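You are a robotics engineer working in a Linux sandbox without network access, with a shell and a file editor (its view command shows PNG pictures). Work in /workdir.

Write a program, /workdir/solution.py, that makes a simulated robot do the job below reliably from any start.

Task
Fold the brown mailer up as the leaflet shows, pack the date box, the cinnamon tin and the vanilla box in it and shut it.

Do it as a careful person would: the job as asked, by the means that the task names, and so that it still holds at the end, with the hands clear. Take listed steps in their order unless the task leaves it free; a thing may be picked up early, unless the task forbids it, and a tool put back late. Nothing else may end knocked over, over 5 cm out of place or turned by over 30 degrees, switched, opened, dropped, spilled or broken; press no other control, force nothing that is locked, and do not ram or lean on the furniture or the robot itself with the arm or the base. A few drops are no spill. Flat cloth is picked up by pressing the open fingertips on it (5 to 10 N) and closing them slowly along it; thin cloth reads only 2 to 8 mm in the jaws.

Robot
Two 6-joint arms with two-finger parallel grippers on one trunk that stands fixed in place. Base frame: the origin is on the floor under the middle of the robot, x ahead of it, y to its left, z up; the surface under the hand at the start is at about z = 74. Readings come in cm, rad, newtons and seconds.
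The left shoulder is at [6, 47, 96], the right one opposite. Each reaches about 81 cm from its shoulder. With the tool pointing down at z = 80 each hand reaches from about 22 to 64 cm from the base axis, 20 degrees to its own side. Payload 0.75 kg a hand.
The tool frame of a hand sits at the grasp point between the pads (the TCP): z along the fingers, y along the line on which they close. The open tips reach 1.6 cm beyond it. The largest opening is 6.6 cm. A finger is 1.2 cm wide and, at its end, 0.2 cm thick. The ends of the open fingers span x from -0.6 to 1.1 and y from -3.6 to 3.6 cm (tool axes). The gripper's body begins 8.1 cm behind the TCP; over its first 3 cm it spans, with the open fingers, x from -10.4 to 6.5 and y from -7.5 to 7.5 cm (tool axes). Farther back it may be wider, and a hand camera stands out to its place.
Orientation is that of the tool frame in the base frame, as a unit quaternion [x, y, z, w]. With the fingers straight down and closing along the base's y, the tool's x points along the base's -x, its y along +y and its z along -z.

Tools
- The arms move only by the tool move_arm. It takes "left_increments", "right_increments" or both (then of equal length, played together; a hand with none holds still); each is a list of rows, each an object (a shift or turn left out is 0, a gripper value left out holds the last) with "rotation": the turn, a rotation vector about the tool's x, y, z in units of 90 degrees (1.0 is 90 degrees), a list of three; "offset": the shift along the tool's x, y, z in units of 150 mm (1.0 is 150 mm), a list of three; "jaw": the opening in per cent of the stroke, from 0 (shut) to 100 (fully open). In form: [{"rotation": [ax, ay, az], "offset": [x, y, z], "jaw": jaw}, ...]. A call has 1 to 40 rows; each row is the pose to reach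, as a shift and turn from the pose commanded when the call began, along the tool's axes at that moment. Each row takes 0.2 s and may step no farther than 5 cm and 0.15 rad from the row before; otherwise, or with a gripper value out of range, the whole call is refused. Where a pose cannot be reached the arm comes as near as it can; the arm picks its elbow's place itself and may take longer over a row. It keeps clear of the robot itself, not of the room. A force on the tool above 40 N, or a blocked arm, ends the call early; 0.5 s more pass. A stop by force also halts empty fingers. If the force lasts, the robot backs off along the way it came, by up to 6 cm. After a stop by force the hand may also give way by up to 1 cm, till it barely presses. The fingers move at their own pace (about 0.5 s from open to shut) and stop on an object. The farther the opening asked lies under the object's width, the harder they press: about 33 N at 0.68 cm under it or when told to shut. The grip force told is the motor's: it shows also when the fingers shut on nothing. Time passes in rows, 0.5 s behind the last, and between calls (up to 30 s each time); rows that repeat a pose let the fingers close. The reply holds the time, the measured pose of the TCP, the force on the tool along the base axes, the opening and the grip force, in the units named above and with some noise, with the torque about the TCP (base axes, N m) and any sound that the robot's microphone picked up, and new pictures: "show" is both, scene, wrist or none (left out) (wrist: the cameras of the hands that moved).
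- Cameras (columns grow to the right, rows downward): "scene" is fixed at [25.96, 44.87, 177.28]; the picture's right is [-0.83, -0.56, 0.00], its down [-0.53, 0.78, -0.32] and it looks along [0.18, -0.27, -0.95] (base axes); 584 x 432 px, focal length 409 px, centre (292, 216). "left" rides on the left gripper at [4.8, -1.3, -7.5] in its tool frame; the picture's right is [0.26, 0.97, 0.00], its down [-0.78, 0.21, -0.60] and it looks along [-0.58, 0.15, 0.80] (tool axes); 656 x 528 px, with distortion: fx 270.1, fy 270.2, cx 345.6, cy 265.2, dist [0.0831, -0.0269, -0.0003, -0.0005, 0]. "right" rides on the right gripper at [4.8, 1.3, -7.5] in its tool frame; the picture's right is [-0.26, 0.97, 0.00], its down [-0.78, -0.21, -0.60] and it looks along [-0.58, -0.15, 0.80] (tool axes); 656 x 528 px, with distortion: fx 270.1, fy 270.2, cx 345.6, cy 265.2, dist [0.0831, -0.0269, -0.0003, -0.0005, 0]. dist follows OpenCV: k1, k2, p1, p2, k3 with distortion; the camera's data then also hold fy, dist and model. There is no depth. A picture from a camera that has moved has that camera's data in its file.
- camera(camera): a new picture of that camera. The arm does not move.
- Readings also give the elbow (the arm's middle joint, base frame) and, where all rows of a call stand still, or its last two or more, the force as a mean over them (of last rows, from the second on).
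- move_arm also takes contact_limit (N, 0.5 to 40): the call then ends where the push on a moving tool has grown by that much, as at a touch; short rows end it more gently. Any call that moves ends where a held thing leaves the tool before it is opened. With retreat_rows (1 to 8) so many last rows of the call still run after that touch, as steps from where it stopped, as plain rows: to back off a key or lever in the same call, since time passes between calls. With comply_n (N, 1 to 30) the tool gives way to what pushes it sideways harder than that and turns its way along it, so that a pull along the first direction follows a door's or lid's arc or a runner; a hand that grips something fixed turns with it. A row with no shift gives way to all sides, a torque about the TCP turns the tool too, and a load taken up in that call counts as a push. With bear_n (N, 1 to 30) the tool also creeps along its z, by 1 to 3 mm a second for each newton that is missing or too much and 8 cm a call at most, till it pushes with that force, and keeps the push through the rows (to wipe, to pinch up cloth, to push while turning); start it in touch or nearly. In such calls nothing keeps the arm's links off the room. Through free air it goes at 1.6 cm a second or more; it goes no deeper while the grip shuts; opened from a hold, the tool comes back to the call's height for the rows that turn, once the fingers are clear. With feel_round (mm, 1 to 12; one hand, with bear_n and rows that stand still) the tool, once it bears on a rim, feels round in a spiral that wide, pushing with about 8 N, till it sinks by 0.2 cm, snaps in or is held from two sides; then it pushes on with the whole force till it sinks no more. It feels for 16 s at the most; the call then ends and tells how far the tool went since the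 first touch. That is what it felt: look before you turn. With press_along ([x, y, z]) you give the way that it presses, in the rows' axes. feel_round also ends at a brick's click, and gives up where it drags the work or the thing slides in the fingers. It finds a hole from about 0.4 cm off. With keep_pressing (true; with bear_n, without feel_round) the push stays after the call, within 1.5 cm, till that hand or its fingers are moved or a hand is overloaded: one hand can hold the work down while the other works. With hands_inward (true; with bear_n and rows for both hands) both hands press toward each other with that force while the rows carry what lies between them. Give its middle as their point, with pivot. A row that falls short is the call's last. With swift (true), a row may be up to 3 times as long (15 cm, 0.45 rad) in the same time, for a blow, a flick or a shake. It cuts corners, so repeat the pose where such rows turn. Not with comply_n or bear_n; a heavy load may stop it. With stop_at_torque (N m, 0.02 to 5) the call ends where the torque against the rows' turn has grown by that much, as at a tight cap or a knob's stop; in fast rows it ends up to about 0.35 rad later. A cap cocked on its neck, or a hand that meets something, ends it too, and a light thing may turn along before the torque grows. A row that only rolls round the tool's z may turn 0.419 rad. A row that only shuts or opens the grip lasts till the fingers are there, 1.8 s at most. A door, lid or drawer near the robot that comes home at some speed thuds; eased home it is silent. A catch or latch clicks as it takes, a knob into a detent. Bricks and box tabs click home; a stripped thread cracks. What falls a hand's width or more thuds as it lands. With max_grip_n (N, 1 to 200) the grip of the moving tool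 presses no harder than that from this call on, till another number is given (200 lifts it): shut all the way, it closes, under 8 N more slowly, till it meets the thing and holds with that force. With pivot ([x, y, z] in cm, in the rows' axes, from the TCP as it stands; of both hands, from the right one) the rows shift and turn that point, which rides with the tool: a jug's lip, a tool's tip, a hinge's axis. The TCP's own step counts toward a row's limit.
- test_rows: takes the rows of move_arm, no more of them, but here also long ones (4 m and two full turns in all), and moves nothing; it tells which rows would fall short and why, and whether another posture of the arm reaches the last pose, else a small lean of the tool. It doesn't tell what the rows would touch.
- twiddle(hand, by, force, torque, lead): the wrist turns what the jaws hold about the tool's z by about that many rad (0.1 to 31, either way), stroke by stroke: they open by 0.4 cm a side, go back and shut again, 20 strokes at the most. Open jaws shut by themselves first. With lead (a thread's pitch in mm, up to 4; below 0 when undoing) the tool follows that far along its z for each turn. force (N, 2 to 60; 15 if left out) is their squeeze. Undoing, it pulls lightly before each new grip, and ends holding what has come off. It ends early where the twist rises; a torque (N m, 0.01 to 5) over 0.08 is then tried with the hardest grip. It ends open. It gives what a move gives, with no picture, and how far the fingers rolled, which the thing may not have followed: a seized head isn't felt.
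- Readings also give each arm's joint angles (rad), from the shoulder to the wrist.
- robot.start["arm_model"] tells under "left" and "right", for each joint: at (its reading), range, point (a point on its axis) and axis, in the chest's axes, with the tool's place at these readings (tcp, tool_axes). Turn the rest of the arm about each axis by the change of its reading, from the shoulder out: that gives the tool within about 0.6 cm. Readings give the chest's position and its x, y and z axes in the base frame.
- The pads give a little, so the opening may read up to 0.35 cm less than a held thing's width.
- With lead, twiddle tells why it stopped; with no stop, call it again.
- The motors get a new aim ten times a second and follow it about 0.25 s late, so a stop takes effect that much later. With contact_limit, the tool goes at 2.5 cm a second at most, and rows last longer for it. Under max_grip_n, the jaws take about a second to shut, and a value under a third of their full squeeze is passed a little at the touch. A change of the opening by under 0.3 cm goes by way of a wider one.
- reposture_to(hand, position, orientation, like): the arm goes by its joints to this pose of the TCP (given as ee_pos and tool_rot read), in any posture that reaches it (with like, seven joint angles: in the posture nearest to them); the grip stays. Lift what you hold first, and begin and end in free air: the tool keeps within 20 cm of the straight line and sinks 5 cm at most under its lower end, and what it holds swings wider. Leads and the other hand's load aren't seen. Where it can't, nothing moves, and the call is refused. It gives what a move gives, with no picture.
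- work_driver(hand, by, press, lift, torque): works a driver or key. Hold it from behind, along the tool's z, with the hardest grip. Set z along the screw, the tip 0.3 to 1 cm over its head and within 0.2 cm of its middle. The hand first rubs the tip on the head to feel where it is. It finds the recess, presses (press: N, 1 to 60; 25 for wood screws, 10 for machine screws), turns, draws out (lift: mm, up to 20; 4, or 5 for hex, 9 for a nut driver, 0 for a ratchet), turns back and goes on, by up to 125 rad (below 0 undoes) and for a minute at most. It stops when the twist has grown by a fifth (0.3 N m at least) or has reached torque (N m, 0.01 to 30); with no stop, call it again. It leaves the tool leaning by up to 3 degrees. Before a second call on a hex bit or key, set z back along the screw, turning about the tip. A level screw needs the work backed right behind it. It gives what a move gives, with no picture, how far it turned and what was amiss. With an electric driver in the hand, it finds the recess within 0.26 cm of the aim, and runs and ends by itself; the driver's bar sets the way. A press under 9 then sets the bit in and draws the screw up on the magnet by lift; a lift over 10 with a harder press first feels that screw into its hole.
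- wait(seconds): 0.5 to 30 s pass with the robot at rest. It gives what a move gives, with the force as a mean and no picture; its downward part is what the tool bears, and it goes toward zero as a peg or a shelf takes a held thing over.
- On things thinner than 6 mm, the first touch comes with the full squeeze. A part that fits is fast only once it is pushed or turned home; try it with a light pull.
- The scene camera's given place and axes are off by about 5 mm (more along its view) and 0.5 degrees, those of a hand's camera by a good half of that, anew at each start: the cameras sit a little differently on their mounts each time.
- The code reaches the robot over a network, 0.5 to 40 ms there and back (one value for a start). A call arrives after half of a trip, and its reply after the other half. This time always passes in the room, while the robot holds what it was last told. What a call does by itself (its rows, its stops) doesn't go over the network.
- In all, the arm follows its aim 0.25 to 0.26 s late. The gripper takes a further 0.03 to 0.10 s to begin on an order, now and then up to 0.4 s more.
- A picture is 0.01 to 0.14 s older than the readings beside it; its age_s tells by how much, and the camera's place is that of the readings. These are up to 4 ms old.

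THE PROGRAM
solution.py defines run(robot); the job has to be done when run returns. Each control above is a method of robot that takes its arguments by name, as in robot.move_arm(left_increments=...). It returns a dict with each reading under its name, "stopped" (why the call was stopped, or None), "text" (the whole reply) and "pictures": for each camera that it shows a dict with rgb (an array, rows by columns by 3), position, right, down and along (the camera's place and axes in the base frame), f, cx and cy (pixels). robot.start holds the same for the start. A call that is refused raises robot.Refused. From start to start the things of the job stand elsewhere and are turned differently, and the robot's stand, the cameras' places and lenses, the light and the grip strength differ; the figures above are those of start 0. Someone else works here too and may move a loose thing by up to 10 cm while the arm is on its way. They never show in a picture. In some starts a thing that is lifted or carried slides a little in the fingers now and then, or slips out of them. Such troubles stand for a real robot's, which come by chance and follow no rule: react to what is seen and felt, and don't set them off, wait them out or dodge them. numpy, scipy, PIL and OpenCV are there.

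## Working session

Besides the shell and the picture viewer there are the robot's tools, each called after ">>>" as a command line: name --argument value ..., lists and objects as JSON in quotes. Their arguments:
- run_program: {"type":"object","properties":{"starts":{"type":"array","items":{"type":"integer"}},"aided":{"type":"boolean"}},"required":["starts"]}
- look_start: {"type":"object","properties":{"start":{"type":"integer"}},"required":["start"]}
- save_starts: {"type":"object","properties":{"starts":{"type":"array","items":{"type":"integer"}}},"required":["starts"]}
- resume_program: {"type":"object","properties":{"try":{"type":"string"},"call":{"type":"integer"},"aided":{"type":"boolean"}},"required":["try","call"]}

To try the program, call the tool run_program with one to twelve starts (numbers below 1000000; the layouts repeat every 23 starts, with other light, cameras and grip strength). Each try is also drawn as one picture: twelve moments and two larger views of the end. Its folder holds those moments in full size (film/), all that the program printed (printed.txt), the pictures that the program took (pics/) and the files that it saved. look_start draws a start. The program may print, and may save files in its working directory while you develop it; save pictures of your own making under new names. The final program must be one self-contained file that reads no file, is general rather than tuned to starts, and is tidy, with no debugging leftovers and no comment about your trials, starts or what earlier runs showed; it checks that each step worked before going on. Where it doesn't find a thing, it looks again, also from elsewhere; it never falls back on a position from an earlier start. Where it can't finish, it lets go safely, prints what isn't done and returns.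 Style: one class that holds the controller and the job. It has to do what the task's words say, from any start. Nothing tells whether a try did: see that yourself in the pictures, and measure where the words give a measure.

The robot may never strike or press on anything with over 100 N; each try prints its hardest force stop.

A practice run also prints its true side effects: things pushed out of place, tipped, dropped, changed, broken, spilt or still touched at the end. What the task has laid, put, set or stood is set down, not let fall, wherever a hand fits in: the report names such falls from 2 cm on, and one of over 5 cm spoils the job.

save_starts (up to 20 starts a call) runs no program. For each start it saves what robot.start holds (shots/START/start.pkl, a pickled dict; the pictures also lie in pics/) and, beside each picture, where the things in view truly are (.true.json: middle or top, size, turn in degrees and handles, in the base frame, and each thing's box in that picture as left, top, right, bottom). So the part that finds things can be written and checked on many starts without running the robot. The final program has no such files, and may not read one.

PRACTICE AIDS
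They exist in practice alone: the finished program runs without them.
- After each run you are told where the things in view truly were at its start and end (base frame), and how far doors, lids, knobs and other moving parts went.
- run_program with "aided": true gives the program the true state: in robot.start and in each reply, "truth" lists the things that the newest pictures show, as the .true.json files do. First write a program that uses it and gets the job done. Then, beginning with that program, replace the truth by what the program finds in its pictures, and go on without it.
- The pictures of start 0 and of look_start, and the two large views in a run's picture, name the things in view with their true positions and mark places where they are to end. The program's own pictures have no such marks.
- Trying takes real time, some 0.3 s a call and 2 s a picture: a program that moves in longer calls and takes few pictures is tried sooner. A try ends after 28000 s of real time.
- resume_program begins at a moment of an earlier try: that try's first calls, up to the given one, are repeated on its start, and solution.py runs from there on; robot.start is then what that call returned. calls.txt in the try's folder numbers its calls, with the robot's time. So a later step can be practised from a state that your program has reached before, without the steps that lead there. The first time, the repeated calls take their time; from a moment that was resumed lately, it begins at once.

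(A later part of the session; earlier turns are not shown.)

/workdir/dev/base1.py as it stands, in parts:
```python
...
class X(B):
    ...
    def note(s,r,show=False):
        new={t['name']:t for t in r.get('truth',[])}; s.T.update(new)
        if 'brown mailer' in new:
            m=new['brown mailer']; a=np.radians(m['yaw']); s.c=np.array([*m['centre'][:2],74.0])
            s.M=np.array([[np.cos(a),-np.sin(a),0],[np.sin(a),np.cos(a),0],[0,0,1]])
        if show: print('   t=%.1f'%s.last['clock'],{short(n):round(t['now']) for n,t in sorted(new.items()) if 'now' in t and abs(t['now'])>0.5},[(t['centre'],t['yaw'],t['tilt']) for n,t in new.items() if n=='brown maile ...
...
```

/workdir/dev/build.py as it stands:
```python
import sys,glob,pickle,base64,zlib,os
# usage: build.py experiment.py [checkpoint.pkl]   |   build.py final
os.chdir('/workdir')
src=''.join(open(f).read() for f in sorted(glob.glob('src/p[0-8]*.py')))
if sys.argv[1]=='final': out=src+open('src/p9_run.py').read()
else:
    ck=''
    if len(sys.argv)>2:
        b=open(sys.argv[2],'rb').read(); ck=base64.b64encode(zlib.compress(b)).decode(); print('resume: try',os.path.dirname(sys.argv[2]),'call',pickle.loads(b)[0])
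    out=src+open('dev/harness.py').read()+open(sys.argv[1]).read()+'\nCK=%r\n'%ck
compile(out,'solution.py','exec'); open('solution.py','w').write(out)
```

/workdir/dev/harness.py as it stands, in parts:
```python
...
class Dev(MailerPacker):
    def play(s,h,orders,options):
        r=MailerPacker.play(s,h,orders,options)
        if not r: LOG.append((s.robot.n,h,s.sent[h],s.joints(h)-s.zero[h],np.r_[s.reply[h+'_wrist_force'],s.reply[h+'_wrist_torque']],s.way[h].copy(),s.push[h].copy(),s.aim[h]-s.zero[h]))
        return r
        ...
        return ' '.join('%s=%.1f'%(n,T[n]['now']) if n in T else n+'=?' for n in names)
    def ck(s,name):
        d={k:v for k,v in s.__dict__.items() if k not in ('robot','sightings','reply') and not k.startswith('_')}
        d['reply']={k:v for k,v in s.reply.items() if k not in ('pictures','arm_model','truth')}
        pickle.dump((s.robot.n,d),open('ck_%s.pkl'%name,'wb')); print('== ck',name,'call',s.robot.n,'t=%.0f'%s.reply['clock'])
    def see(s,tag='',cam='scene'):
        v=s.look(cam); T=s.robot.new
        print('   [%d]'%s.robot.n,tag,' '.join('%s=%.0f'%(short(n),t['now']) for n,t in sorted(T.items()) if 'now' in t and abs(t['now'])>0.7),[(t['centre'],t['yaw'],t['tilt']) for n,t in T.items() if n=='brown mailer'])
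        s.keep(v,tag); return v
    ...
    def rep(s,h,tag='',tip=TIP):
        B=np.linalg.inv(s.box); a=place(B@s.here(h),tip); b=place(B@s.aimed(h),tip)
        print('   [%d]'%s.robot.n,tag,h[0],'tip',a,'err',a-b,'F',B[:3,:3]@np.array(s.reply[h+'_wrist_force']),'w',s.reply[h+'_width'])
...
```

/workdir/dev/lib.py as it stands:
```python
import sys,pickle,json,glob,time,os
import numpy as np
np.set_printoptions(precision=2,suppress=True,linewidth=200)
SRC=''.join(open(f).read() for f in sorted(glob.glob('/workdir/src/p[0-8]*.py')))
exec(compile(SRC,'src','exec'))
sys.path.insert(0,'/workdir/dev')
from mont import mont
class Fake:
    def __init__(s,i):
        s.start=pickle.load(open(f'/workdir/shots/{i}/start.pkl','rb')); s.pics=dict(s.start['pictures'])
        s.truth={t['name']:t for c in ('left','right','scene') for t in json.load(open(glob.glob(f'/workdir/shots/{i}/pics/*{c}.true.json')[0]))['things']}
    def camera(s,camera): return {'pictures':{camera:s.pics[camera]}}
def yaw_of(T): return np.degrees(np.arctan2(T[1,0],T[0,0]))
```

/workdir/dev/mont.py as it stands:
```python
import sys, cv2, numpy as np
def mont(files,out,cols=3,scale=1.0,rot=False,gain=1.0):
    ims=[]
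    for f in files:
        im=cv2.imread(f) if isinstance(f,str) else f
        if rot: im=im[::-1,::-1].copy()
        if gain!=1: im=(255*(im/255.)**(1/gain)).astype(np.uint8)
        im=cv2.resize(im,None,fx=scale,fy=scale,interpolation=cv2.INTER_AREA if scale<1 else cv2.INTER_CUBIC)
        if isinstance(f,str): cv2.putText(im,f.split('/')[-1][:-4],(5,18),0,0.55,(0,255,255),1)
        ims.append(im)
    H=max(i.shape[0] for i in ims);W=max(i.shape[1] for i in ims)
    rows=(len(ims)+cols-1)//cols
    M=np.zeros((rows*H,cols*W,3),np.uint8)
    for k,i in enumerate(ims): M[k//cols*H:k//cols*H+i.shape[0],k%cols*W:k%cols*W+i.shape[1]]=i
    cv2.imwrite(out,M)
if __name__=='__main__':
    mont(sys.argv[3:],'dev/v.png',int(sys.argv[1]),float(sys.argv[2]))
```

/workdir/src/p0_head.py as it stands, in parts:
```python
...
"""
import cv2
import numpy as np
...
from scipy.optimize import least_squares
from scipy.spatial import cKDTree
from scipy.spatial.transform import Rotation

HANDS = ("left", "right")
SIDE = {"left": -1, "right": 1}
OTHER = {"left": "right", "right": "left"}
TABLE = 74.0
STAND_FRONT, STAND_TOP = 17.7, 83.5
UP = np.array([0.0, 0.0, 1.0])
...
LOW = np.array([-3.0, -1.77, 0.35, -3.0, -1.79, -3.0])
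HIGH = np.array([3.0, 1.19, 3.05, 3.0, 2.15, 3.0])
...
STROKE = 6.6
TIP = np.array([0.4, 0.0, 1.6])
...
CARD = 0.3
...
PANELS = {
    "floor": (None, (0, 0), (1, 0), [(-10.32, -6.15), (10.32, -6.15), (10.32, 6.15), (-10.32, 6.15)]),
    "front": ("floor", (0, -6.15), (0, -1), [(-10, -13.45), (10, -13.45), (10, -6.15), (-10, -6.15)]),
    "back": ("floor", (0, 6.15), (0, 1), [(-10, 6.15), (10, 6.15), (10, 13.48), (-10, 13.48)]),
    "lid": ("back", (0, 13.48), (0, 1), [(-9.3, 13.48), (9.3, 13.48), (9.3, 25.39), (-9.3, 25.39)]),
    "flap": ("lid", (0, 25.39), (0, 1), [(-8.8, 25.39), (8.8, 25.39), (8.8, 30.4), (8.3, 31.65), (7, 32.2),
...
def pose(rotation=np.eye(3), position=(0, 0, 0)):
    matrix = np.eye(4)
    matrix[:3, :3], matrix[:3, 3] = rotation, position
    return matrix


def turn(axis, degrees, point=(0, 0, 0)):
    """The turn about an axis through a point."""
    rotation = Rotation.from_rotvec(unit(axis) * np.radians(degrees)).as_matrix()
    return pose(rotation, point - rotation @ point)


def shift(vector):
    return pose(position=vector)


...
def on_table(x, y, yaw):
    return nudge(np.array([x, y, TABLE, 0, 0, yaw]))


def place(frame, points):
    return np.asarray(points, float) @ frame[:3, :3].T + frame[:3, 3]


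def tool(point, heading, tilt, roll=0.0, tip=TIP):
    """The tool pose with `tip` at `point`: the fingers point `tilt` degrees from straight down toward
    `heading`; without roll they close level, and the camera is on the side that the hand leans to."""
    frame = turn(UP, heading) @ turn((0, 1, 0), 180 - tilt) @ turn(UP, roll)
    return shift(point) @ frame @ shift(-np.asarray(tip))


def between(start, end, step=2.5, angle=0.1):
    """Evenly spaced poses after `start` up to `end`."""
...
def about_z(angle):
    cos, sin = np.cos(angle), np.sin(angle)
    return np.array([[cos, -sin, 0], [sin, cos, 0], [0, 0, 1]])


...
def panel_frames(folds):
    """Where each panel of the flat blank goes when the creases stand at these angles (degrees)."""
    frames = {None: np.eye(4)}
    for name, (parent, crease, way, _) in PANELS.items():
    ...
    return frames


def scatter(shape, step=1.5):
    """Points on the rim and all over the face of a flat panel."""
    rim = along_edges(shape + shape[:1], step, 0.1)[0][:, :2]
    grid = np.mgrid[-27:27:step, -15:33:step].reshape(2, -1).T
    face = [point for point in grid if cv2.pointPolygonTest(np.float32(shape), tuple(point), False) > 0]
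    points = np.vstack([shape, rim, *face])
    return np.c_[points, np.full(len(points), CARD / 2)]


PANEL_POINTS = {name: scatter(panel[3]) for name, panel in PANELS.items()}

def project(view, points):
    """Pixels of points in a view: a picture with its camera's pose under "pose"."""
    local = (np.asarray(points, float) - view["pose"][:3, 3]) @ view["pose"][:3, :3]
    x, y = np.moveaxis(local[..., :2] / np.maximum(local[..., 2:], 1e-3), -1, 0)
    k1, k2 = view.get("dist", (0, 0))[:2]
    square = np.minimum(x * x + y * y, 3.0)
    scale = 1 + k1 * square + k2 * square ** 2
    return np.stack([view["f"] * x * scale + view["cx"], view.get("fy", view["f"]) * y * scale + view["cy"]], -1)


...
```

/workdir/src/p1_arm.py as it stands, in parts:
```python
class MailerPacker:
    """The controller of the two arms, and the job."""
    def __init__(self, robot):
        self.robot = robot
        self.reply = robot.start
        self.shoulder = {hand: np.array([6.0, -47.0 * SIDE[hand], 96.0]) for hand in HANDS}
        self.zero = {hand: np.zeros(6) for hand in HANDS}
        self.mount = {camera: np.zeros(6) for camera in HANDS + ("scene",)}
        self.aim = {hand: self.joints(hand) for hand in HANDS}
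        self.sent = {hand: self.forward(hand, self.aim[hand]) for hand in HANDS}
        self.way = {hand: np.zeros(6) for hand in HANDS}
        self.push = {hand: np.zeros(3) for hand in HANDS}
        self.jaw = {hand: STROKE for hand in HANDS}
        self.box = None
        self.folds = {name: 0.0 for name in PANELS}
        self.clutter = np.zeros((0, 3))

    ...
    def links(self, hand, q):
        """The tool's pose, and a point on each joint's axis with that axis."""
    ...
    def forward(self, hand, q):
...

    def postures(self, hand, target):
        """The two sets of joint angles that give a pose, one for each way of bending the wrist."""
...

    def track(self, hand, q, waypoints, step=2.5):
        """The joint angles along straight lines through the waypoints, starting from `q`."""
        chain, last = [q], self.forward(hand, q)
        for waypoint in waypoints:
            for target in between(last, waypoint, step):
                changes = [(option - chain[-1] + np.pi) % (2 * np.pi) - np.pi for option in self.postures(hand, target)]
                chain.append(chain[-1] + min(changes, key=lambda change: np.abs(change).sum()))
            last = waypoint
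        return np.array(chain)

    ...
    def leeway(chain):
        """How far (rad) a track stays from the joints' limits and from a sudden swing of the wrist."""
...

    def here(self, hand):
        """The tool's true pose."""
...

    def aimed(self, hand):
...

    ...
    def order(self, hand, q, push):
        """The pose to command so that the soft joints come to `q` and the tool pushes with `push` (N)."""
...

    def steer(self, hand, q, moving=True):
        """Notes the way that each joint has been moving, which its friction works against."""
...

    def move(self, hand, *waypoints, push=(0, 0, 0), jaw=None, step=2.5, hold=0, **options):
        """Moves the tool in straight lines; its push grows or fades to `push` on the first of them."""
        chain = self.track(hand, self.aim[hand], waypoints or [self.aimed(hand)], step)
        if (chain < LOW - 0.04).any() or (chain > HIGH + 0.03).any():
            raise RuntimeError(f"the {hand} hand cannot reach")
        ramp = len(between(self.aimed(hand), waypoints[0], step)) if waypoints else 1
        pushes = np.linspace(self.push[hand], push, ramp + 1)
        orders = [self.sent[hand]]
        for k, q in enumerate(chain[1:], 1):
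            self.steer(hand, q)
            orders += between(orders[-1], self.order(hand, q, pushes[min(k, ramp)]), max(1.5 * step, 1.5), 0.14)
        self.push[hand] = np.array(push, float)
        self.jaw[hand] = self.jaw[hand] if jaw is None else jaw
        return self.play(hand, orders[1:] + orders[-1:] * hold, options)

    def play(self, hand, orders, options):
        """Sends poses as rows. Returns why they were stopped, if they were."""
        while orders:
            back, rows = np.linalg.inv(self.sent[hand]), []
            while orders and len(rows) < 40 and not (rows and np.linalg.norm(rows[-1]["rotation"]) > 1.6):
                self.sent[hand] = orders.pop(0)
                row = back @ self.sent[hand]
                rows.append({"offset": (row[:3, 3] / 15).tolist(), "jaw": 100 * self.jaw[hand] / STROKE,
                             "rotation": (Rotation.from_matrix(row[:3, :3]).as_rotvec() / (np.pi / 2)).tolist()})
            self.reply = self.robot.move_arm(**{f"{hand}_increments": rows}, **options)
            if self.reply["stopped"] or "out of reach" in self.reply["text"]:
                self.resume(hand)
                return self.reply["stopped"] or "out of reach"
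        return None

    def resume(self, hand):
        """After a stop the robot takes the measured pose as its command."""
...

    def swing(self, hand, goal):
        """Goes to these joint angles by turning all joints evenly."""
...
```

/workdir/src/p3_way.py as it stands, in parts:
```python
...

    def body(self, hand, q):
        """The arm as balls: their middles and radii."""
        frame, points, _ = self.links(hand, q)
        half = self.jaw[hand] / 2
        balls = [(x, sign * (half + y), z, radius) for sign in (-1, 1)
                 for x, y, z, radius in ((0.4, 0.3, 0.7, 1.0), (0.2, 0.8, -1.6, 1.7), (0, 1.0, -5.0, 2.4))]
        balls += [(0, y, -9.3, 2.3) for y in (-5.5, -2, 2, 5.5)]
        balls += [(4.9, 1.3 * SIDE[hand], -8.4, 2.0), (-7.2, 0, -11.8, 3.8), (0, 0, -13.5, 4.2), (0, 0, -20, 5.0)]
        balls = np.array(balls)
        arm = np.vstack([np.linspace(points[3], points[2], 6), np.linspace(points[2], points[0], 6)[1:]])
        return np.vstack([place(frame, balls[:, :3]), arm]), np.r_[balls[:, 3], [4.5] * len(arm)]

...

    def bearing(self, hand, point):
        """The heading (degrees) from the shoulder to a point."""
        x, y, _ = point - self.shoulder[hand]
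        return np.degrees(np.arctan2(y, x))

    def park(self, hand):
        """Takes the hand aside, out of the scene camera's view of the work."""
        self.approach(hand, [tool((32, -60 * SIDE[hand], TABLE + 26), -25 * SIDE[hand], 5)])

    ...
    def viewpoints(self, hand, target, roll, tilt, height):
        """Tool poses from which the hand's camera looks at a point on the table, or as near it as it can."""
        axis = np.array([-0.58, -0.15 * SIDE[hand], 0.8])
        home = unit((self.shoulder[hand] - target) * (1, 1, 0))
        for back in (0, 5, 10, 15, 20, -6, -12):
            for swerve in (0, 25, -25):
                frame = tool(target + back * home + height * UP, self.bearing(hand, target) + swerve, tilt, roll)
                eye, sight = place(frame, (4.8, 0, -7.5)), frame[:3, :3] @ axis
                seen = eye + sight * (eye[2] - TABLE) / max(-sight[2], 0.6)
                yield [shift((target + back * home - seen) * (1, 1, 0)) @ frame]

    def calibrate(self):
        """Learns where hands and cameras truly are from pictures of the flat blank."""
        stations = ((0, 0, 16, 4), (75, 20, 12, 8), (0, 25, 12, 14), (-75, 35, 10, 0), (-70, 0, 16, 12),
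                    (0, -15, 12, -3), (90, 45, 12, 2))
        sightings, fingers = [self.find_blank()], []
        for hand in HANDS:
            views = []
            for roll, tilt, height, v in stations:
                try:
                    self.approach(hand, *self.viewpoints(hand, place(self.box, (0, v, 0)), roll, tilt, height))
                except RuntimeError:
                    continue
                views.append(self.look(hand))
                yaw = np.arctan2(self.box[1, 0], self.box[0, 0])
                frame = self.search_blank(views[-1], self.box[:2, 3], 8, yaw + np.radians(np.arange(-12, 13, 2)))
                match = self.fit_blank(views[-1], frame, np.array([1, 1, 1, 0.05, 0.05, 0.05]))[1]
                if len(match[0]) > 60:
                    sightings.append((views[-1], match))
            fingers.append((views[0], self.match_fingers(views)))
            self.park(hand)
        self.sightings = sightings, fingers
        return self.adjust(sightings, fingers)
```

View /workdir/dev/v.png

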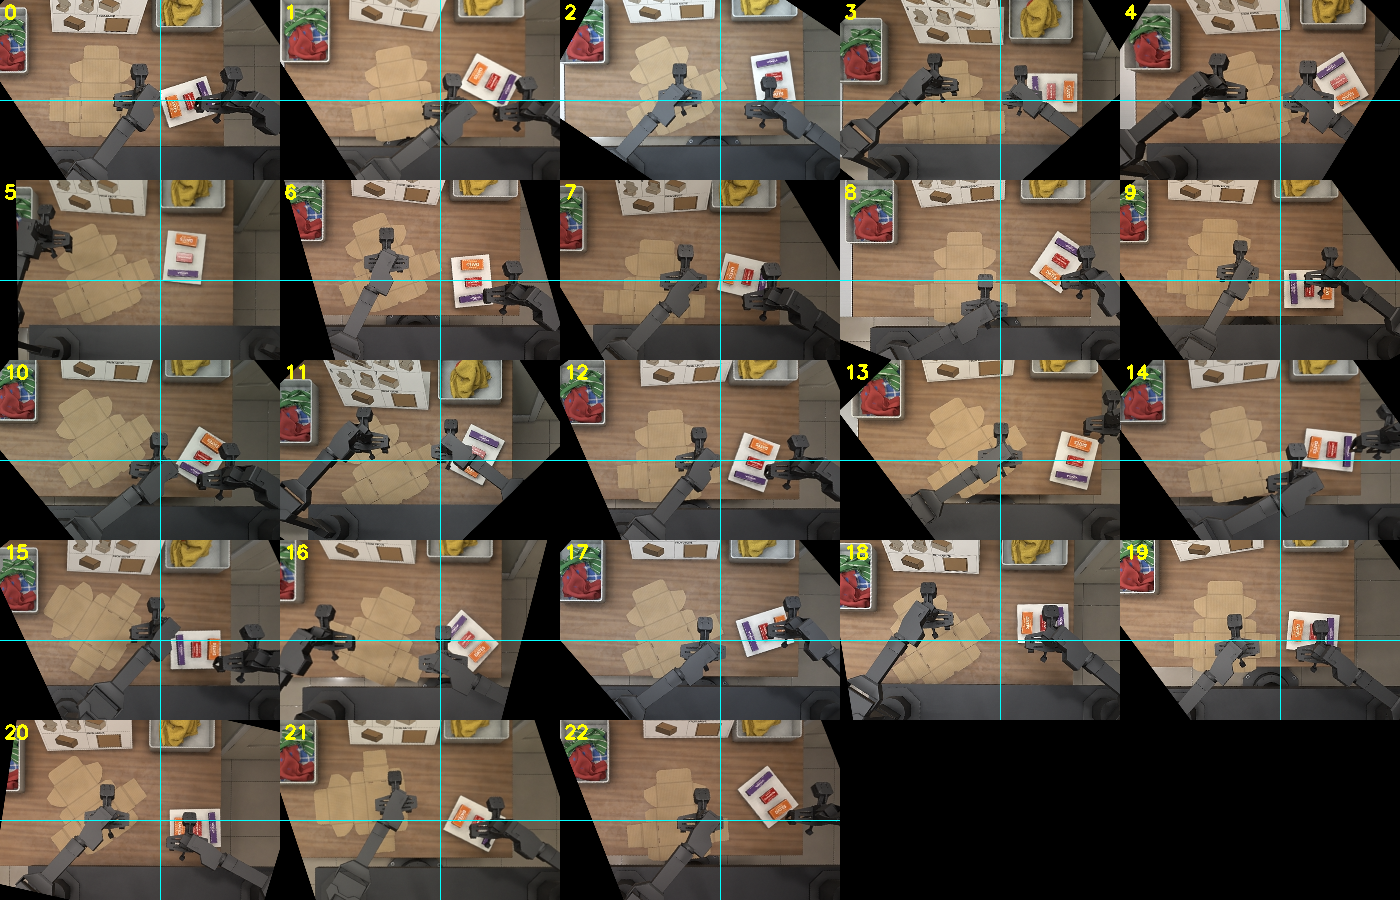

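```bash
cd /workdir
cat > dev/stiff.py <<'E'
exec(open('/workdir/dev/lib.py').read())
m=MailerPacker(Fake(1)); D={h:[] for h in HANDS}
for f in sorted(glob.glob('/workdir/runs/*/log.pkl'))[-int(sys.argv[1]):]:
    for n,h,sent,q,w,way,push,aim in pickle.load(open(f,'rb')):
        qc=min(m.postures(h,sent),key=lambda o:np.abs((o-q+np.pi)%(2*np.pi)-np.pi).sum()); dq=(qc-q+np.pi)%(2*np.pi)-np.pi
        T,P,A=m.links(h,q); tau=-(np.cross(A,T[:3,3]-P)@w[:3]/100+A@w[3:]); lev=np.cross(A,place(T,(0,0,-12))-P)@-UP
        D[h].append(np.r_[dq,tau,lev,way,np.linalg.norm(push)])
for h in HANDS:
    d=np.array(D[h]); print(h,len(d))
    if len(d)<20: continue
    for j in range(6):
        X=np.c_[d[:,6+j],d[:,12+j],d[:,18+j],np.ones(len(d))]; y=d[:,j]
        r=least_squares(lambda c:X@c-y,np.zeros(4),loss='soft_l1',f_scale=0.002); c=r.x
        print(j,'kp %.0f'%(1/c[0]),'sag/lever %.4f'%np.degrees(c[1]),'way %.3f'%np.degrees(c[2]),'const %.2f'%np.degrees(c[3]),'res %.3f'%np.degrees(np.std(X@c-y)),'tau range',np.percentile(d[:,6+j],[2,98]),'lever',np.percentile(d[:,12+j],[2,98]))
E
python3 dev/stiff.py 5
```

```text
Traceback (most recent call last):
  File "/workdir/dev/stiff.py", line 4, in <module>
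    for n,h,sent,q,w,way,push,aim in pickle.load(open(f,'rb')):
        ^^^^^^^^^^^^^^^^^^^^^^^^^
ValueError: not enough values to unpack (expected 8, got 5)
```

```bash
cd /workdir; sed -i "s#runs/\*/log.pkl'))\[-int(sys.argv\[1\]):\]#runs/*/log.pkl'))[-int(sys.argv[1]):]#" dev/stiff.py; python3 dev/stiff.py 4
```

```text
left 107
0 kp 66 sag/lever 2.2549 way 0.095 const 0.00 res 0.246 tau range [-0.3   2.28] lever [0. 0.]
1 kp 381 sag/lever -0.0398 way 0.367 const 0.48 res 0.520 tau range [-2.52  4.66] lever [19.78 34.4 ]
2 kp 321 sag/lever -0.0261 way 0.245 const 0.04 res 0.217 tau range [-6.72  2.25] lever [ 9.74 16.79]
3 kp 57 sag/lever 0.0577 way -0.110 const 0.21 res 0.935 tau range [-0.15  0.92] lever [-2.38 -0.01]
4 kp 164 sag/lever -0.0254 way 0.032 const -0.15 res 0.219 tau range [-1.28  1.22] lever [-2.7   5.32]
5 kp -45 sag/lever -401.0587 way -0.201 const -0.11 res 0.883 tau range [-0.07  0.11] lever [-0.  0.]
right 9
```

```bash
cd /workdir; python3 - <<'E'
s=open('dev/stiff.py').read()
s=s.replace("for f in sorted(glob.glob('/workdir/runs/*/log.pkl'))[-int(sys.argv[1]):]:","for f in [glob.glob('/workdir/runs/%s*/log.pkl'%a)[0] for a in sys.argv[1:]]:")
s=s.replace("np.std(X@c-y)","1.48*np.median(np.abs(X@c-y))")
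s+='''
d=np.array(D['left'])
for r in d[::2]: print(np.degrees(r[:6]),r[6:12],r[18:24].astype(int))
'''
open('dev/stiff.py','w').write(s)
E
python3 dev/stiff.py 020 022
```

```text
left 83
0 kp 67 sag/lever 0.4547 way 0.076 const 0.01 res 0.274 tau range [-0.41  2.33] lever [0. 0.]
1 kp 674 sag/lever -0.0693 way 0.512 const 1.40 res 0.345 tau range [-2.6   4.96] lever [20.16 34.4 ]
2 kp 328 sag/lever -0.0428 way 0.231 const 0.29 res 0.132 tau range [-6.88  2.26] lever [ 9.74 16.74]
3 kp 58 sag/lever 0.0314 way -0.156 const 0.17 res 0.742 tau range [-0.18  0.94] lever [-2.39 -0.01]
4 kp 147 sag/lever -0.0215 way 0.041 const -0.18 res 0.185 tau range [-1.36  1.26] lever [-2.92  5.54]
5 kp -122 sag/lever -744.8480 way -0.242 const -0.11 res 0.709 tau range [-0.08  0.11] lever [-0.  0.]
right 7
[ 0.22 -0.2  -0.07  0.23 -0.   -0.35] [ 0.12  0.48  0.62 -0.1   0.15  0.01] [ 1  1  1  1 -1 -1]
[ 0.22 -0.06 -0.17 -0.23  0.04  0.15] [ 0.79  2.01  1.23 -0.02  0.19 -0.01] [1 0 0 0 0 0]
[ 0.22 -0.23 -0.36 -0.14  0.2   0.15] [ 0.67  1.97  1.15 -0.02  0.14 -0.01] [1 0 0 0 0 0]
[ 0.7  -0.63 -0.46  0.39  0.35  0.05] [ 0.69 -0.35 -0.04  0.33  0.37  0.1 ] [1 0 0 0 0 0]
[ 1.6  -1.71 -0.13  0.39  0.5   0.3 ] [ 2.   -0.52  0.05  0.52  0.91 -0.03] [ 1 -1  0 -1  1  1]
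[ 1.62 -1.58  0.08 -0.16  0.52  0.38] [ 2.28 -0.88 -0.25 -0.05  1.49 -0.01] [ 1 -1  1  1 -1 -1]
[ 1.98 -1.35 -0.14  1.97  0.37 -1.34] [ 2.07 -0.81 -0.31 -0.12  1.13  0.04] [ 1 -1  1  1 -1 -1]
[-0.48 -0.34 -0.9  -0.51  0.58  0.64] [-0.2  -0.23 -0.97  0.17 -0.35  0.02] [-1  1 -1 -1  1  1]
[-0.25 -0.25 -0.72  0.04 -0.04  0.12] [-0.24  0.37 -0.12 -0.09  0.32 -0.03] [-1  1 -1  1  1 -1]
[ 0.35 -0.43 -0.9   0.36 -0.41 -0.  ] [ 0.68 -0.39 -0.87  0.5  -0.1  -0.01] [-1  1  0  1  1 -1]
[ 1.21 -1.55 -0.38  0.56 -0.31  0.15] [ 1.23 -0.7  -0.11  0.43 -0.77 -0.02] [ 0 -1  0 -1 -1  1]
[-0.04 -0.26  0.21  0.87 -0.2  -0.15] [-0.01  0.42  0.53 -0.14  0.15 -0.02] [-1  1  1  1 -1 -1]
[ 0.53 -1.22 -0.02  0.53  0.23 -0.13] [ 0.12 -0.32  0.44 -0.07 -0.09 -0.  ] [ 1 -1  1  1  1 -1]
[-0.23 -0.27 -0.78 -0.36 -0.33  0.39] [-0.24 -0.09 -0.72  0.19  0.28  0.02] [-1  1 -1 -1 -1  1]
[ 0.1   0.18  0.05 -0.27 -0.45  0.41] [-0.08  0.43  0.41 -0.04  0.09 -0.02] [ 1  1  1  1 -1 -1]
[ 0.1   0.2   0.21  0.13 -0.31  0.13] [ 0.06  2.19  1.6  -0.14  0.28 -0.04] [ 1  0  1  1  0 -1]
[ 0.1   0.66  0.48  0.13 -0.21  0.13] [ 0.4   5.35  2.19  0.08 -0.22  0.02] [ 1  0  1  1  0 -1]
[ 0.1   0.28  0.3   0.13 -0.2   0.13] [0.21 3.75 2.   0.03 0.18 0.03] [ 1  0  1  1  0 -1]
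[0.41 0.64 0.8  0.26 0.39 0.13] [1.15 5.39 4.77 0.48 1.29 0.14] [ 1  0  1  1  0 -1]
[ 1.23  0.31  0.13  0.38 -0.36  0.32] [ 1.39  2.89  1.1   0.52 -0.08  0.  ] [ 1  0  1  1  0 -1]
[ 0.2  -0.12  0.26  0.5  -0.25 -0.52] [-0.04  0.22  0.42 -0.07 -0.01 -0.03] [ 1  1  1  1 -1 -1]
[ 0.2  -0.04  0.07 -1.61 -0.15  1.3 ] [ 0.16  0.17  0.17 -0.02  0.11 -0.01] [ 0  1  0  1 -1 -1]
[-0.11 -0.18 -0.25  0.88  0.16 -1.15] [ 0.18  0.31  0.05  0.01  0.11 -0.01] [0 1 0 1 0 0]
[ 0.56 -0.16 -0.42  0.84  0.12 -0.67] [ 0.54 -0.82 -1.57  0.2   0.24  0.04] [ 0  0  0  0 -1  0]
[ 0.64 -0.92 -0.24  0.63 -0.03 -0.3 ] [ 0.92 -1.09 -2.34  0.31  0.32  0.04] [ 1 -1  0 -1  1  1]
[ 0.57 -0.94 -0.7   0.86 -0.12 -0.54] [ 0.83 -1.17 -2.3   0.3   0.15  0.01] [ 1 -1  0 -1  1  1]
[ 0.55 -0.79 -0.86  1.69 -0.34 -1.37] [ 0.51 -1.22 -2.52  0.31 -0.28  0.02] [ 1 -1 -1 -1  1  1]
[ 0.11 -0.75  0.17 -2.17  0.05  2.6 ] [-0.09  0.2   0.87 -0.09  0.17 -0.  ] [-1 -1  1  1  1 -1]
[ 0.14  0.05 -0.    0.37 -0.18 -0.42] [ 0.13  0.34  0.16 -0.02  0.02 -0.01] [ 0  1  0  1 -1 -1]
[ 0.14  0.14 -0.01 -0.53 -0.22  0.67] [ 0.09  0.08 -0.16  0.04 -0.    0.02] [ 0  1  0  1 -1 -1]
[ 0.14  0.39  0.12 -0.58 -0.27  0.78] [ 0.22  0.3   0.35 -0.03  0.16 -0.02] [ 0  1  0  1 -1 -1]
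[ 0.14  0.65  0.26 -0.64 -0.32  0.77] [ 0.    0.44  0.35 -0.03 -0.03 -0.  ] [ 0  1  0  1 -1 -1]
[ 0.14  0.86  0.25 -0.68 -0.36  0.77] [-0.12  0.29  0.5  -0.03 -0.05  0.01] [ 0  1  0  1 -1 -1]
[ 0.14  1.13  0.39 -0.74 -0.36  0.76] [-0.21  0.62  0.51 -0.04 -0.13  0.  ] [ 0  1  0  1 -1 -1]
[ 0.2   1.26  0.46 -0.77 -0.38  0.76] [-0.19  0.52  0.67 -0.05 -0.09  0.01] [ 0  1  0  1 -1 -1]
[ 1.02  0.55 -0.16  1.61 -0.37 -1.33] [ 0.52 -0.71 -1.34  0.17  0.3   0.01] [0 0 0 0 0 0]
[ 2.37 -0.19 -1.41  2.37 -0.42 -1.36] [ 2.27 -2.53 -6.29  0.91  0.25  0.1 ] [ 1 -1  0 -1  1  1]
[ 2.36 -0.13 -1.68  1.43 -0.83 -0.43] [ 2.66 -2.46 -7.18  1.08 -0.29  0.04] [ 1 -1 -1 -1  1  1]
[ 1.89  0.06 -1.65  1.23 -0.47 -0.38] [ 2.09 -1.68 -6.2   0.91 -0.74  0.01] [ 1 -1 -1 -1  1  1]
[ 1.85  0.25 -1.61  0.85 -0.53  0.06] [ 1.79 -1.28 -5.44  0.84 -1.01 -0.01] [ 1 -1 -1 -1  1  1]
[ 1.63  0.37 -1.19  0.42 -0.86  0.56] [ 1.55 -0.37 -5.21  0.86 -1.52 -0.02] [ 1 -1 -1 -1  1  1]
[-0.38  0.21  0.88 -0.59 -0.16  0.1 ] [ 0.01 -0.13  0.44 -0.11  0.23 -0.06] [-1 -1  1  1  1 -1]
```

```bash
cd /workdir; cp -r src src_ctx2; python3 - <<'E'
s=open('src/p0_head.py').read()
s=s.replace("from scipy.spatial import cKDTree","from scipy.spatial import ConvexHull")
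s=s.replace('''def project(view, points):''','''def solid(near, far):
    """A tapered box between two rectangles (z, x from, x to, y from, y to): points in it, and its planes."""
    points = np.array([(x, y, z) for z, x0, x1, y0, y1 in np.linspace(near, far, 4)
                       for x in np.linspace(x0, x1, 3) for y in np.linspace(y0, y1, 3)])
    return points, np.unique(ConvexHull(points).equations.round(6), axis=0)


# One half of the hand in the tool's frame: a finger (from its pad), the rail, two cameras and the motor.
FINGER = solid((1.6, -0.12, 0.92, 0, 0.15), (-8.1, -2.2, 2.6, 0, 4.2))
PALM = [solid((-8.1, -2, 2, -1, 7.5), (-10.5, -2, 2, -1, 7.5)),
        solid((-7, 3.5, 6.5, -1, 3), (-10, 1, 6.5, -1, 3)),
        solid((-9, -10.4, -4.5, -1, 2.5), (-14.5, -10.4, -1, -1, 2.5)),
        solid((-10.5, -3.3, 3.3, -1, 3.3), (-23, -3.5, 3.5, -1, 3.5))]
ARM_RADIUS = 4.5
NOTHING = np.zeros((0, 4))


def balls(points, radius=0.0):
    return np.c_[points, np.full(len(points), radius)]


def project(view, points):''')
s=s.replace('def scatter(shape, step=1.5)','def scatter(shape, step=1.3)')
s=s.replace("self.clutter = np.zeros((0, 3))","self.clutter = NOTHING")
open('src/p0_head.py','w').write(s)

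s=open('src/p1_arm.py').read()
s=s.replace("def track(self, hand, q, waypoints, step=2.5):","def track(self, hand, q, waypoints, step=2.5, angle=0.1):")
s=s.replace("for target in between(last, waypoint, step):","for target in between(last, waypoint, step, angle):")
a=s.index("    def move(self"); b=s.index("    def play(self")
s=s[:a]+'''    def move(self, hand, *waypoints, push=(0, 0, 0), jaw=None, step=2.5, hold=0, **options):
        """Moves the tool in straight lines. Its push changes evenly to `push`, given for each waypoint or all."""
        waypoints = waypoints or [self.aimed(hand)]
        orders = [self.sent[hand]]
        for waypoint, force in zip(waypoints, np.broadcast_to(push, (len(waypoints), 3))):
            chain = self.track(hand, self.aim[hand], [waypoint], step)
            if (chain < LOW - 0.05).any() or (chain > HIGH + 0.04).any():
                self.resume(hand)
                raise RuntimeError(f"the {hand} hand cannot reach")
            for q, part in zip(chain[1:], np.linspace(self.push[hand], force, len(chain))[1:]):
                self.steer(hand, q)
                orders += between(orders[-1], self.order(hand, q, part), max(1.5 * step, 1.5), 0.14)
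            self.push[hand] = np.array(force, float)
        self.jaw[hand] = self.jaw[hand] if jaw is None else jaw
        return self.play(hand, orders[1:] + orders[-1:] * hold, options)

'''+s[b:]
open('src/p1_arm.py','w').write(s)

s=open('src/p3_way.py').read()
a=s.index("    def body(self"); b=s.index("    def bearing(self")
s=s[:a]+'''    def arm_points(self, hand, q, jaw):
        """The fingers, the rest of the hand and the arm's links, as balls."""
        frame, joints, _ = self.links(hand, q)
        fingers, palm = (place(frame, np.vstack([half, half * (1, -1, 1)]))
                         for half in (FINGER[0] + (0, jaw / 2, 0), np.vstack([part[0] for part in PALM])))
        links = np.vstack([np.linspace(joints[3], joints[2], 8), np.linspace(joints[2], joints[0], 8)])
        return balls(fingers), balls(palm), balls(links, ARM_RADIUS)

    def card_points(self, folds=None, names=PANELS):
        """Points all over these panels of the mailer."""
        if self.box is None or not names:
            return NOTHING
        frames = panel_frames({**self.folds, **(folds or {})})
        return balls(np.vstack([place(self.box @ frames[name], PANEL_POINTS[name]) for name in names]), CARD / 2)

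    def surroundings(self, hand):
        """All that a hand must keep off besides the mailer."""
        other = OTHER[hand]
        return np.vstack([self.clutter, *self.arm_points(other, self.aim[other], self.jaw[other])])

    def clearance(self, hand, q, jaw, things, touched=NOTHING):
        """How near (cm) the arm comes to the table, the stand and things; the fingers may meet `touched`."""
        frame = self.forward(hand, q)

        def gap(others, solids, inner):
            local = (others[:, :3] - frame[:3, 3]) @ frame[:3, :3]
            near = np.abs(local + (0, 0, 10)).max(1) < 22
            local = local[near]
            local[:, 1] = np.abs(local[:, 1]) - inner
            return min(((planes[:, :3] @ local.T + planes[:, 3:]).max(0) - others[near, 3]).min(initial=9)
                       for _, planes in solids)

        fingers, palm, links = self.arm_points(hand, q, jaw)
        column = balls(self.shoulder[hand] - np.outer((0, 5, 10), UP), 6.0)
        everything = np.vstack([things, touched])
        parts = np.vstack([fingers, palm, links[:12]])
        stand = np.hypot(np.maximum(parts[:, 0] - STAND_FRONT, 0), np.maximum(parts[:, 2] - STAND_TOP, 0))
        tall = everything[everything[:, 2] + everything[:, 3] > links[:, 2].min() - 9]
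        arm = cdist(links[:, :3], tall[:, :3]) - tall[:, 3] - ARM_RADIUS
        return min(gap(things, [FINGER], jaw / 2), gap(np.vstack([everything, column]), PALM, 0), arm.min(initial=9),
                   (stand - parts[:, 3]).min() - 0.5, palm[:, 2].min() - TABLE, links[:, 2].min() - ARM_RADIUS - TABLE,
                   fingers[:, 2].min() - TABLE + 3 * (len(touched) > 0))

    def travel(self, hand, goal):
        """Takes the arm to these joint angles by a way that is clear."""
        things, start = np.vstack([self.surroundings(hand), self.card_points()]), self.aim[hand]
        ends = [self.clearance(hand, q, self.jaw[hand], things) - 0.3 for q in (start, goal)]

        def clear(a, b):
            for q in np.linspace(a, b, int(np.abs(b - a).max() / 0.05) + 2):
                margins = [end + 4 * np.abs(q - at).max() for end, at in zip(ends, (start, goal))]
                if self.clearance(hand, q, self.jaw[hand], things) < min(2.5, *margins):
                    return False
            return True

        raised = [[q - (0, lift, 0, 0, 0, 0) for q in (start, goal)] for lift in (0.15, 0.3, 0.5, 0.8)]
        routes = [[]] + [route for pair in raised for route in (pair[:1], pair[1:], pair)]
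        chance = np.random.default_rng(0)
        routes += [[np.clip(q + chance.normal(0, (0.25, 0.25, 0.3, 0.5, 0.5, 0.5)), LOW, HIGH) for q in raised[k % 4]]
                   for k in range(300)]
        for route in routes:
            stops = [start, *route, goal]
            if all(clear(a, b) for a, b in zip(stops, stops[1:])):
                for q in stops[1:]:
                    self.swing(hand, q)
                return
        raise RuntimeError(f"the {hand} arm has no clear way")

    def vetted(self, hand, plans, things=None, margin=0.8):
        """Those plans that the arm can follow clear of everything, each with its joint angles. A plan has a path
        of tool poses; it may name the folds at each, the panels that the fingers touch and the jaws' opening."""
        things = self.surroundings(hand) if things is None else things
        for plan in plans:
            path, touch, jaw = plan["path"], plan.get("touch", ()), plan.get("jaw", STROKE)
            chains = [self.track(hand, q, path[1:], 99, 9) for q in self.postures(hand, path[0])
                      if self.leeway(q[None]) > 0.03]
            chains = [chain for chain in chains if self.leeway(chain) > 0.03]
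            chains.sort(key=lambda chain: 0.02 * np.abs(chain[0] - self.aim[hand]).sum() - min(self.leeway(chain), 0.3))
            rest = [name for name in PANELS if name not in touch and not plan.get("carries")]
            for chain in chains:
                states = zip(chain[::-1], plan.get("folds", [None] * len(path))[::-1])
                if all(self.clearance(hand, q, jaw, np.vstack([things, self.card_points(folds, rest)]),
                                      self.card_points(folds, touch)) > margin for q, folds in states):
                    yield dict(plan, chain=chain)
                    break

    def approach(self, hand, plans):
        """Goes to the start of the first plan that the arm can follow, and returns it."""
        for plan in self.vetted(hand, plans):
            self.travel(hand, plan["chain"][0])
            return plan
        raise RuntimeError(f"the {hand} hand cannot get to its work")

'''+s[b:]
s=s.replace("self.approach(hand, [tool((32, -60 * SIDE[hand], TABLE + 26), -25 * SIDE[hand], 5)])",'self.approach(hand, [{"path": [tool((32, -60 * SIDE[hand], TABLE + 26), -25 * SIDE[hand], 5)]}])')
s=s.replace("yield [shift((target + back * home - seen) * (1, 1, 0)) @ frame]",'yield {"path": [shift((target + back * home - seen) * (1, 1, 0)) @ frame]}')
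s=s.replace("self.approach(hand, *self.viewpoints(","self.approach(hand, self.viewpoints(")
open('src/p3_way.py','w').write(s)
s=open('src/p0_head.py').read()
s=s.replace("from scipy.spatial.transform","from scipy.spatial.distance import cdist\nfrom scipy.spatial.transform")
open('src/p0_head.py','w').write(s)
E
cat > src/p5_fold.py <<'E'

    # ------------------------------------------------------------------------------ holding and carrying

    def panel(self, name, folds=None):
        """Where a panel of the flat blank's drawing is."""
        return self.box @ panel_frames({**self.folds, **(folds or {})})[name]

    def bear(self, hand, force):
        """Presses down until the tool feels this force."""
        for _ in range(12):
            missing = force - self.reply[f"{hand}_wrist_force"][2]
            if abs(missing) < 1 + force / 10:
                return
            self.move(hand, push=self.push[hand] - np.clip(0.6 * missing, -10, 6) * UP, hold=1)

    def touch_down(self, hand, path, force):
        """Lowers the fingertips along a path on to what lies at its end, and presses on it."""
        self.move(hand, path[0], jaw=STROKE)
        self.move(hand, shift(0.05 * UP) @ path[1], step=0.5, hold=1)
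        self.bear(hand, force)

    def give_way(self, hand, tip=TIP):
        """Takes the place where a fingertip has got to as the aim."""
        gap = place(self.here(hand), tip) - place(self.aimed(hand), tip)
        self.steer(hand, self.track(hand, self.aim[hand], [shift(gap) @ self.aimed(hand)])[-1], False)

    def press_plans(self, hand, spots):
        """Ways to set the open fingertips on spots (panel, u, v) that lie flat, the most upright first."""
        for tilt in range(0, 46, 9):
            for name, u, v in spots:
                point = place(self.box, (u, v, CARD))
                for swerve, roll in itertools.product((0, 20, -20, 40, -40), (0, 180)):
                    corner = TIP + (0.5 - roll / 180, 0, 0)
                    path = [tool(point + height * UP, self.bearing(hand, point) + swerve, tilt, roll, corner)
                            for height in (6, 1, 0)]
                    yield {"path": path, "touch": [name for name in PANELS if self.lies_flat(name)]}

    def lies_flat(self, name):
        return name is None or abs(self.folds[name]) < 4 and self.lies_flat(PANELS[name][0])

    def team(self, hand, plans, spots):
        """The first of a hand's plans for which the other can hold the mailer down at one of the spots, which
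        may depend on the plan. Returns both plans."""
        holder = OTHER[hand]
        for plan in itertools.islice(self.vetted(hand, plans, self.clutter), 12):
            swept = [self.clutter] + [self.card_points(folds, self.moved_by(folds)) for folds in plan["folds"][::2]]
            swept += [part for q in plan["chain"] for part in self.arm_points(hand, q, plan.get("jaw", STROKE))]
            for grip in self.vetted(holder, self.press_plans(holder, plan.get("spots", spots)), np.vstack(swept), 1.2):
                return plan, grip
        raise RuntimeError("the hands find no way to work together")

    @staticmethod
    def moved_by(folds):
        """The panels that move with these creases."""
        names = []
        for name, (parent, *_) in PANELS.items():
            if name in folds or parent in names:
                names.append(name)
        return names

    def hold(self, hand, grip, force):
        self.travel(hand, grip["chain"][0])
        self.touch_down(hand, grip["path"][1:], force)

    def let_go(self, hand):
        """Takes the pressing fingertips off."""
        self.move(hand)
        self.move(hand, shift(6 * UP) @ self.aimed(hand))

    # ---------------------------------------------------------------------------------------- ploughing

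    def plough_plans(self, name, contacts, angle):
        """Ways to lift a flat panel by pushing the rear fingertip against its edge: friction carries it.
        A contact is a point of the edge and the heading of the push, both on the blank, and how far the hand
        may lean sideways."""
        for (u, v, heading, most), lean, tilt, roll in itertools.product(
                contacts, (0, 10, -10, 22, -22, 34, -34, 44, -44), (15, 5), (90, -90)):
            if abs(lean) > most:
                continue
            tip = TIP + (0.5 * np.sign(roll * lean) * (abs(lean) > 10), -np.sign(roll) * STROKE / 2, 0)
            along = about_z(np.radians(heading))[:, 0]
            facing = self.box @ turn(UP, heading) @ turn((1, 0, 0), lean) @ tool((0, 0, 0), 0, tilt, roll, (0, 0, 0))
            folds = [{name: 0.0}] * 3 + [{name: part} for part in np.linspace(0, angle, 7)]
            points = [place(self.box, (u, v, height) - 0.7 * along) for height in (4.5, 0.9, 0.05)]
            points += [place(self.panel(name, state), (u, v, 0.1)) for state in folds[3:]]
            spots = [(panel, *spot) for panel, spot in self.spots_along((u, v), along[:2]) if panel != name]
            yield {"path": [pose(facing[:3, :3], point) @ shift(-tip) for point in points], "folds": folds,
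                   "touch": [name], "tip": tip, "spots": spots,
                   "ways": [self.panel(name, state)[:3, :3] @ along for state in folds[3:]]}

    def spots_along(self, start, way):
        """Spots well inside flat panels on a line over the blank, the farthest first."""
        flat = [name for name in PANELS if self.lies_flat(name)]
        for distance in range(48, 17, -3):
            spot = start + distance * way
            ring = [[name for name in flat if cv2.pointPolygonTest(np.float32(PANELS[name][3]), tuple(spot + gap), True)
                     > -0.4] for gap in ((0, 0), (3, 0), (0, 3), (-3, 0), (0, -3))]
            if all(ring):
                yield ring[0][0], spot

    def plough(self, hand, plan, force):
        """Follows a plough plan while the other hand holds the blank."""
        path, tip, ways = plan["path"], plan["tip"], np.array(plan["ways"])
        self.travel(hand, plan["chain"][0])
        self.touch_down(hand, path[1:3], 4)
        down = self.push[hand][2] + 2
        for _ in range(8):
            self.give_way(hand, tip)
            self.move(hand, push=7 * ways[0] + down * UP, hold=1)
            felt = np.array(self.reply[f"{hand}_wrist_force"])
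            self.note(hand, "dock", tip)
            if -felt @ ways[0] > max(felt[2], 0) + 3.5:
                break
            down += np.clip(0.5 * (felt[2] - 2), -1.5, 5)
        self.move(hand, push=force * ways[0] + (down + 1) * UP, hold=1)
        self.note(hand, "full", tip)
        self.give_way(hand, tip)
        offset = shift(place(self.aimed(hand), tip) - place(path[3], tip))
        self.move(hand, *[offset @ waypoint for waypoint in path[4:]], push=force * ways[1:], step=0.4)
        self.note(hand, "up", tip)
        self.move(hand, shift(-2.5 * ways[-1] + UP) @ self.aimed(hand), step=1.5)
E
sed -i 's/^import cv2$/import itertools\n\nimport cv2/' src/p0_head.py
python3 - <<'E'
s=open('/workdir/dev/harness.py').read()
s=s.replace('''    def ck(s,name):''','''    def note(s,h,tag,tip=TIP): s.rep(h,tag,tip)
    def truth_box(s):
        T={n.replace('brown mailer ',''):t for n,t in s.robot.new.items()}
        t=T.get('brown mailer')
        if t is None: return None
        return on_table(t['centre'][0],t['centre'][1],np.radians(t['yaw']))
    def observe(s,tag=''):
        s.see(tag)
        for n,t in s.robot.new.items():
            if n.startswith('brown mailer ') and 'now' in t: s.folds[NAMES[n[13:]]]=t['now']
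        B=s.truth_box()
        if B is None: print('   no box in truth'); return
        P,Q=[(0,0)],[B[:2,3]]; F=panel_frames(s.folds)
        for n,t in s.robot.new.items():
            if n.startswith('brown mailer ') and 'now' in t and NAMES[n[13:]] in MID and s.lies_flat(NAMES[n[13:]]): P.append(MID[NAMES[n[13:]]]); Q.append(t['centre'][:2])
        if len(P)>2:
            P,Q=np.array(P,float),np.array(Q,float); a=P-P.mean(0); b=Q-Q.mean(0); y=np.arctan2((a[:,0]*b[:,1]-a[:,1]*b[:,0]).sum(),(a*b).sum())
            B=on_table(*(Q.mean(0)-about_z(y)[:2,:2]@P.mean(0)),y)
        if not hasattr(s,'fix'): s.fix=s.box@np.linalg.inv(B)
        s.box=s.fix@B
        b=s.robot.truth.get('goods board')
        if b and len(s.clutter)==0:
            g=np.array([(x,y,z) for x in np.linspace(-.5,.5,11)*b['size'][0] for y in np.linspace(-.5,.5,13)*b['size'][1] for z in (1.6,)])
            s.clutter=balls(place(s.fix@on_table(*b['centre'][:2],np.radians(b['yaw'])),g))
    def ck(s,name):''')
s=s.replace("LOG=[]","""LOG=[]
NAMES={'front wall':'front','back wall':'back','lid':'lid','tuck flap':'flap',**{f'{d} {a}':f'{d} {b}' for d in HANDS for a,b in (('front ear','front ear'),('back ear','back ear'),('outer wall','outer'),('wall top','top'),('inner wall','inner'),('lid wing','wing'))}}
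MID={'front':(0,-9.8),'back':(0,9.8),'lid':(0,19.65),'flap':(0,29.0),**{f'{d} {a}':(SIDE[d]*u,0) for d in HANDS for a,u in (('outer',13.97),('top',17.97),('inner',21.85))}}""")
open('/workdir/dev/harness.py','w').write(s)
E
cat > dev/e4.py <<'E'
def experiment(m):
    m.clutter=NOTHING; m.observe(); t=time.process_time()
    plan,grip=m.team('left',m.plough_plans('left wing',[(-15.65,22.5,a,10) for a in (-35,-50)],60),())
    print('cpu',time.process_time()-t,np.degrees(plan['chain'][[0,-1]]),np.degrees(grip['chain'][-1]),place(np.linalg.inv(m.box)@grip['path'][-1],TIP))
    m.hold('right',grip,26); m.rep('right'); m.observe('held')
    m.plough('left',plan,15); m.observe('ploughed'); m.ck('wing')
E
python3 dev/build.py dev/e4.py runs/011_start0/ck_cal.pkl
```

```text
resume: try runs/011_start0 call 54
```

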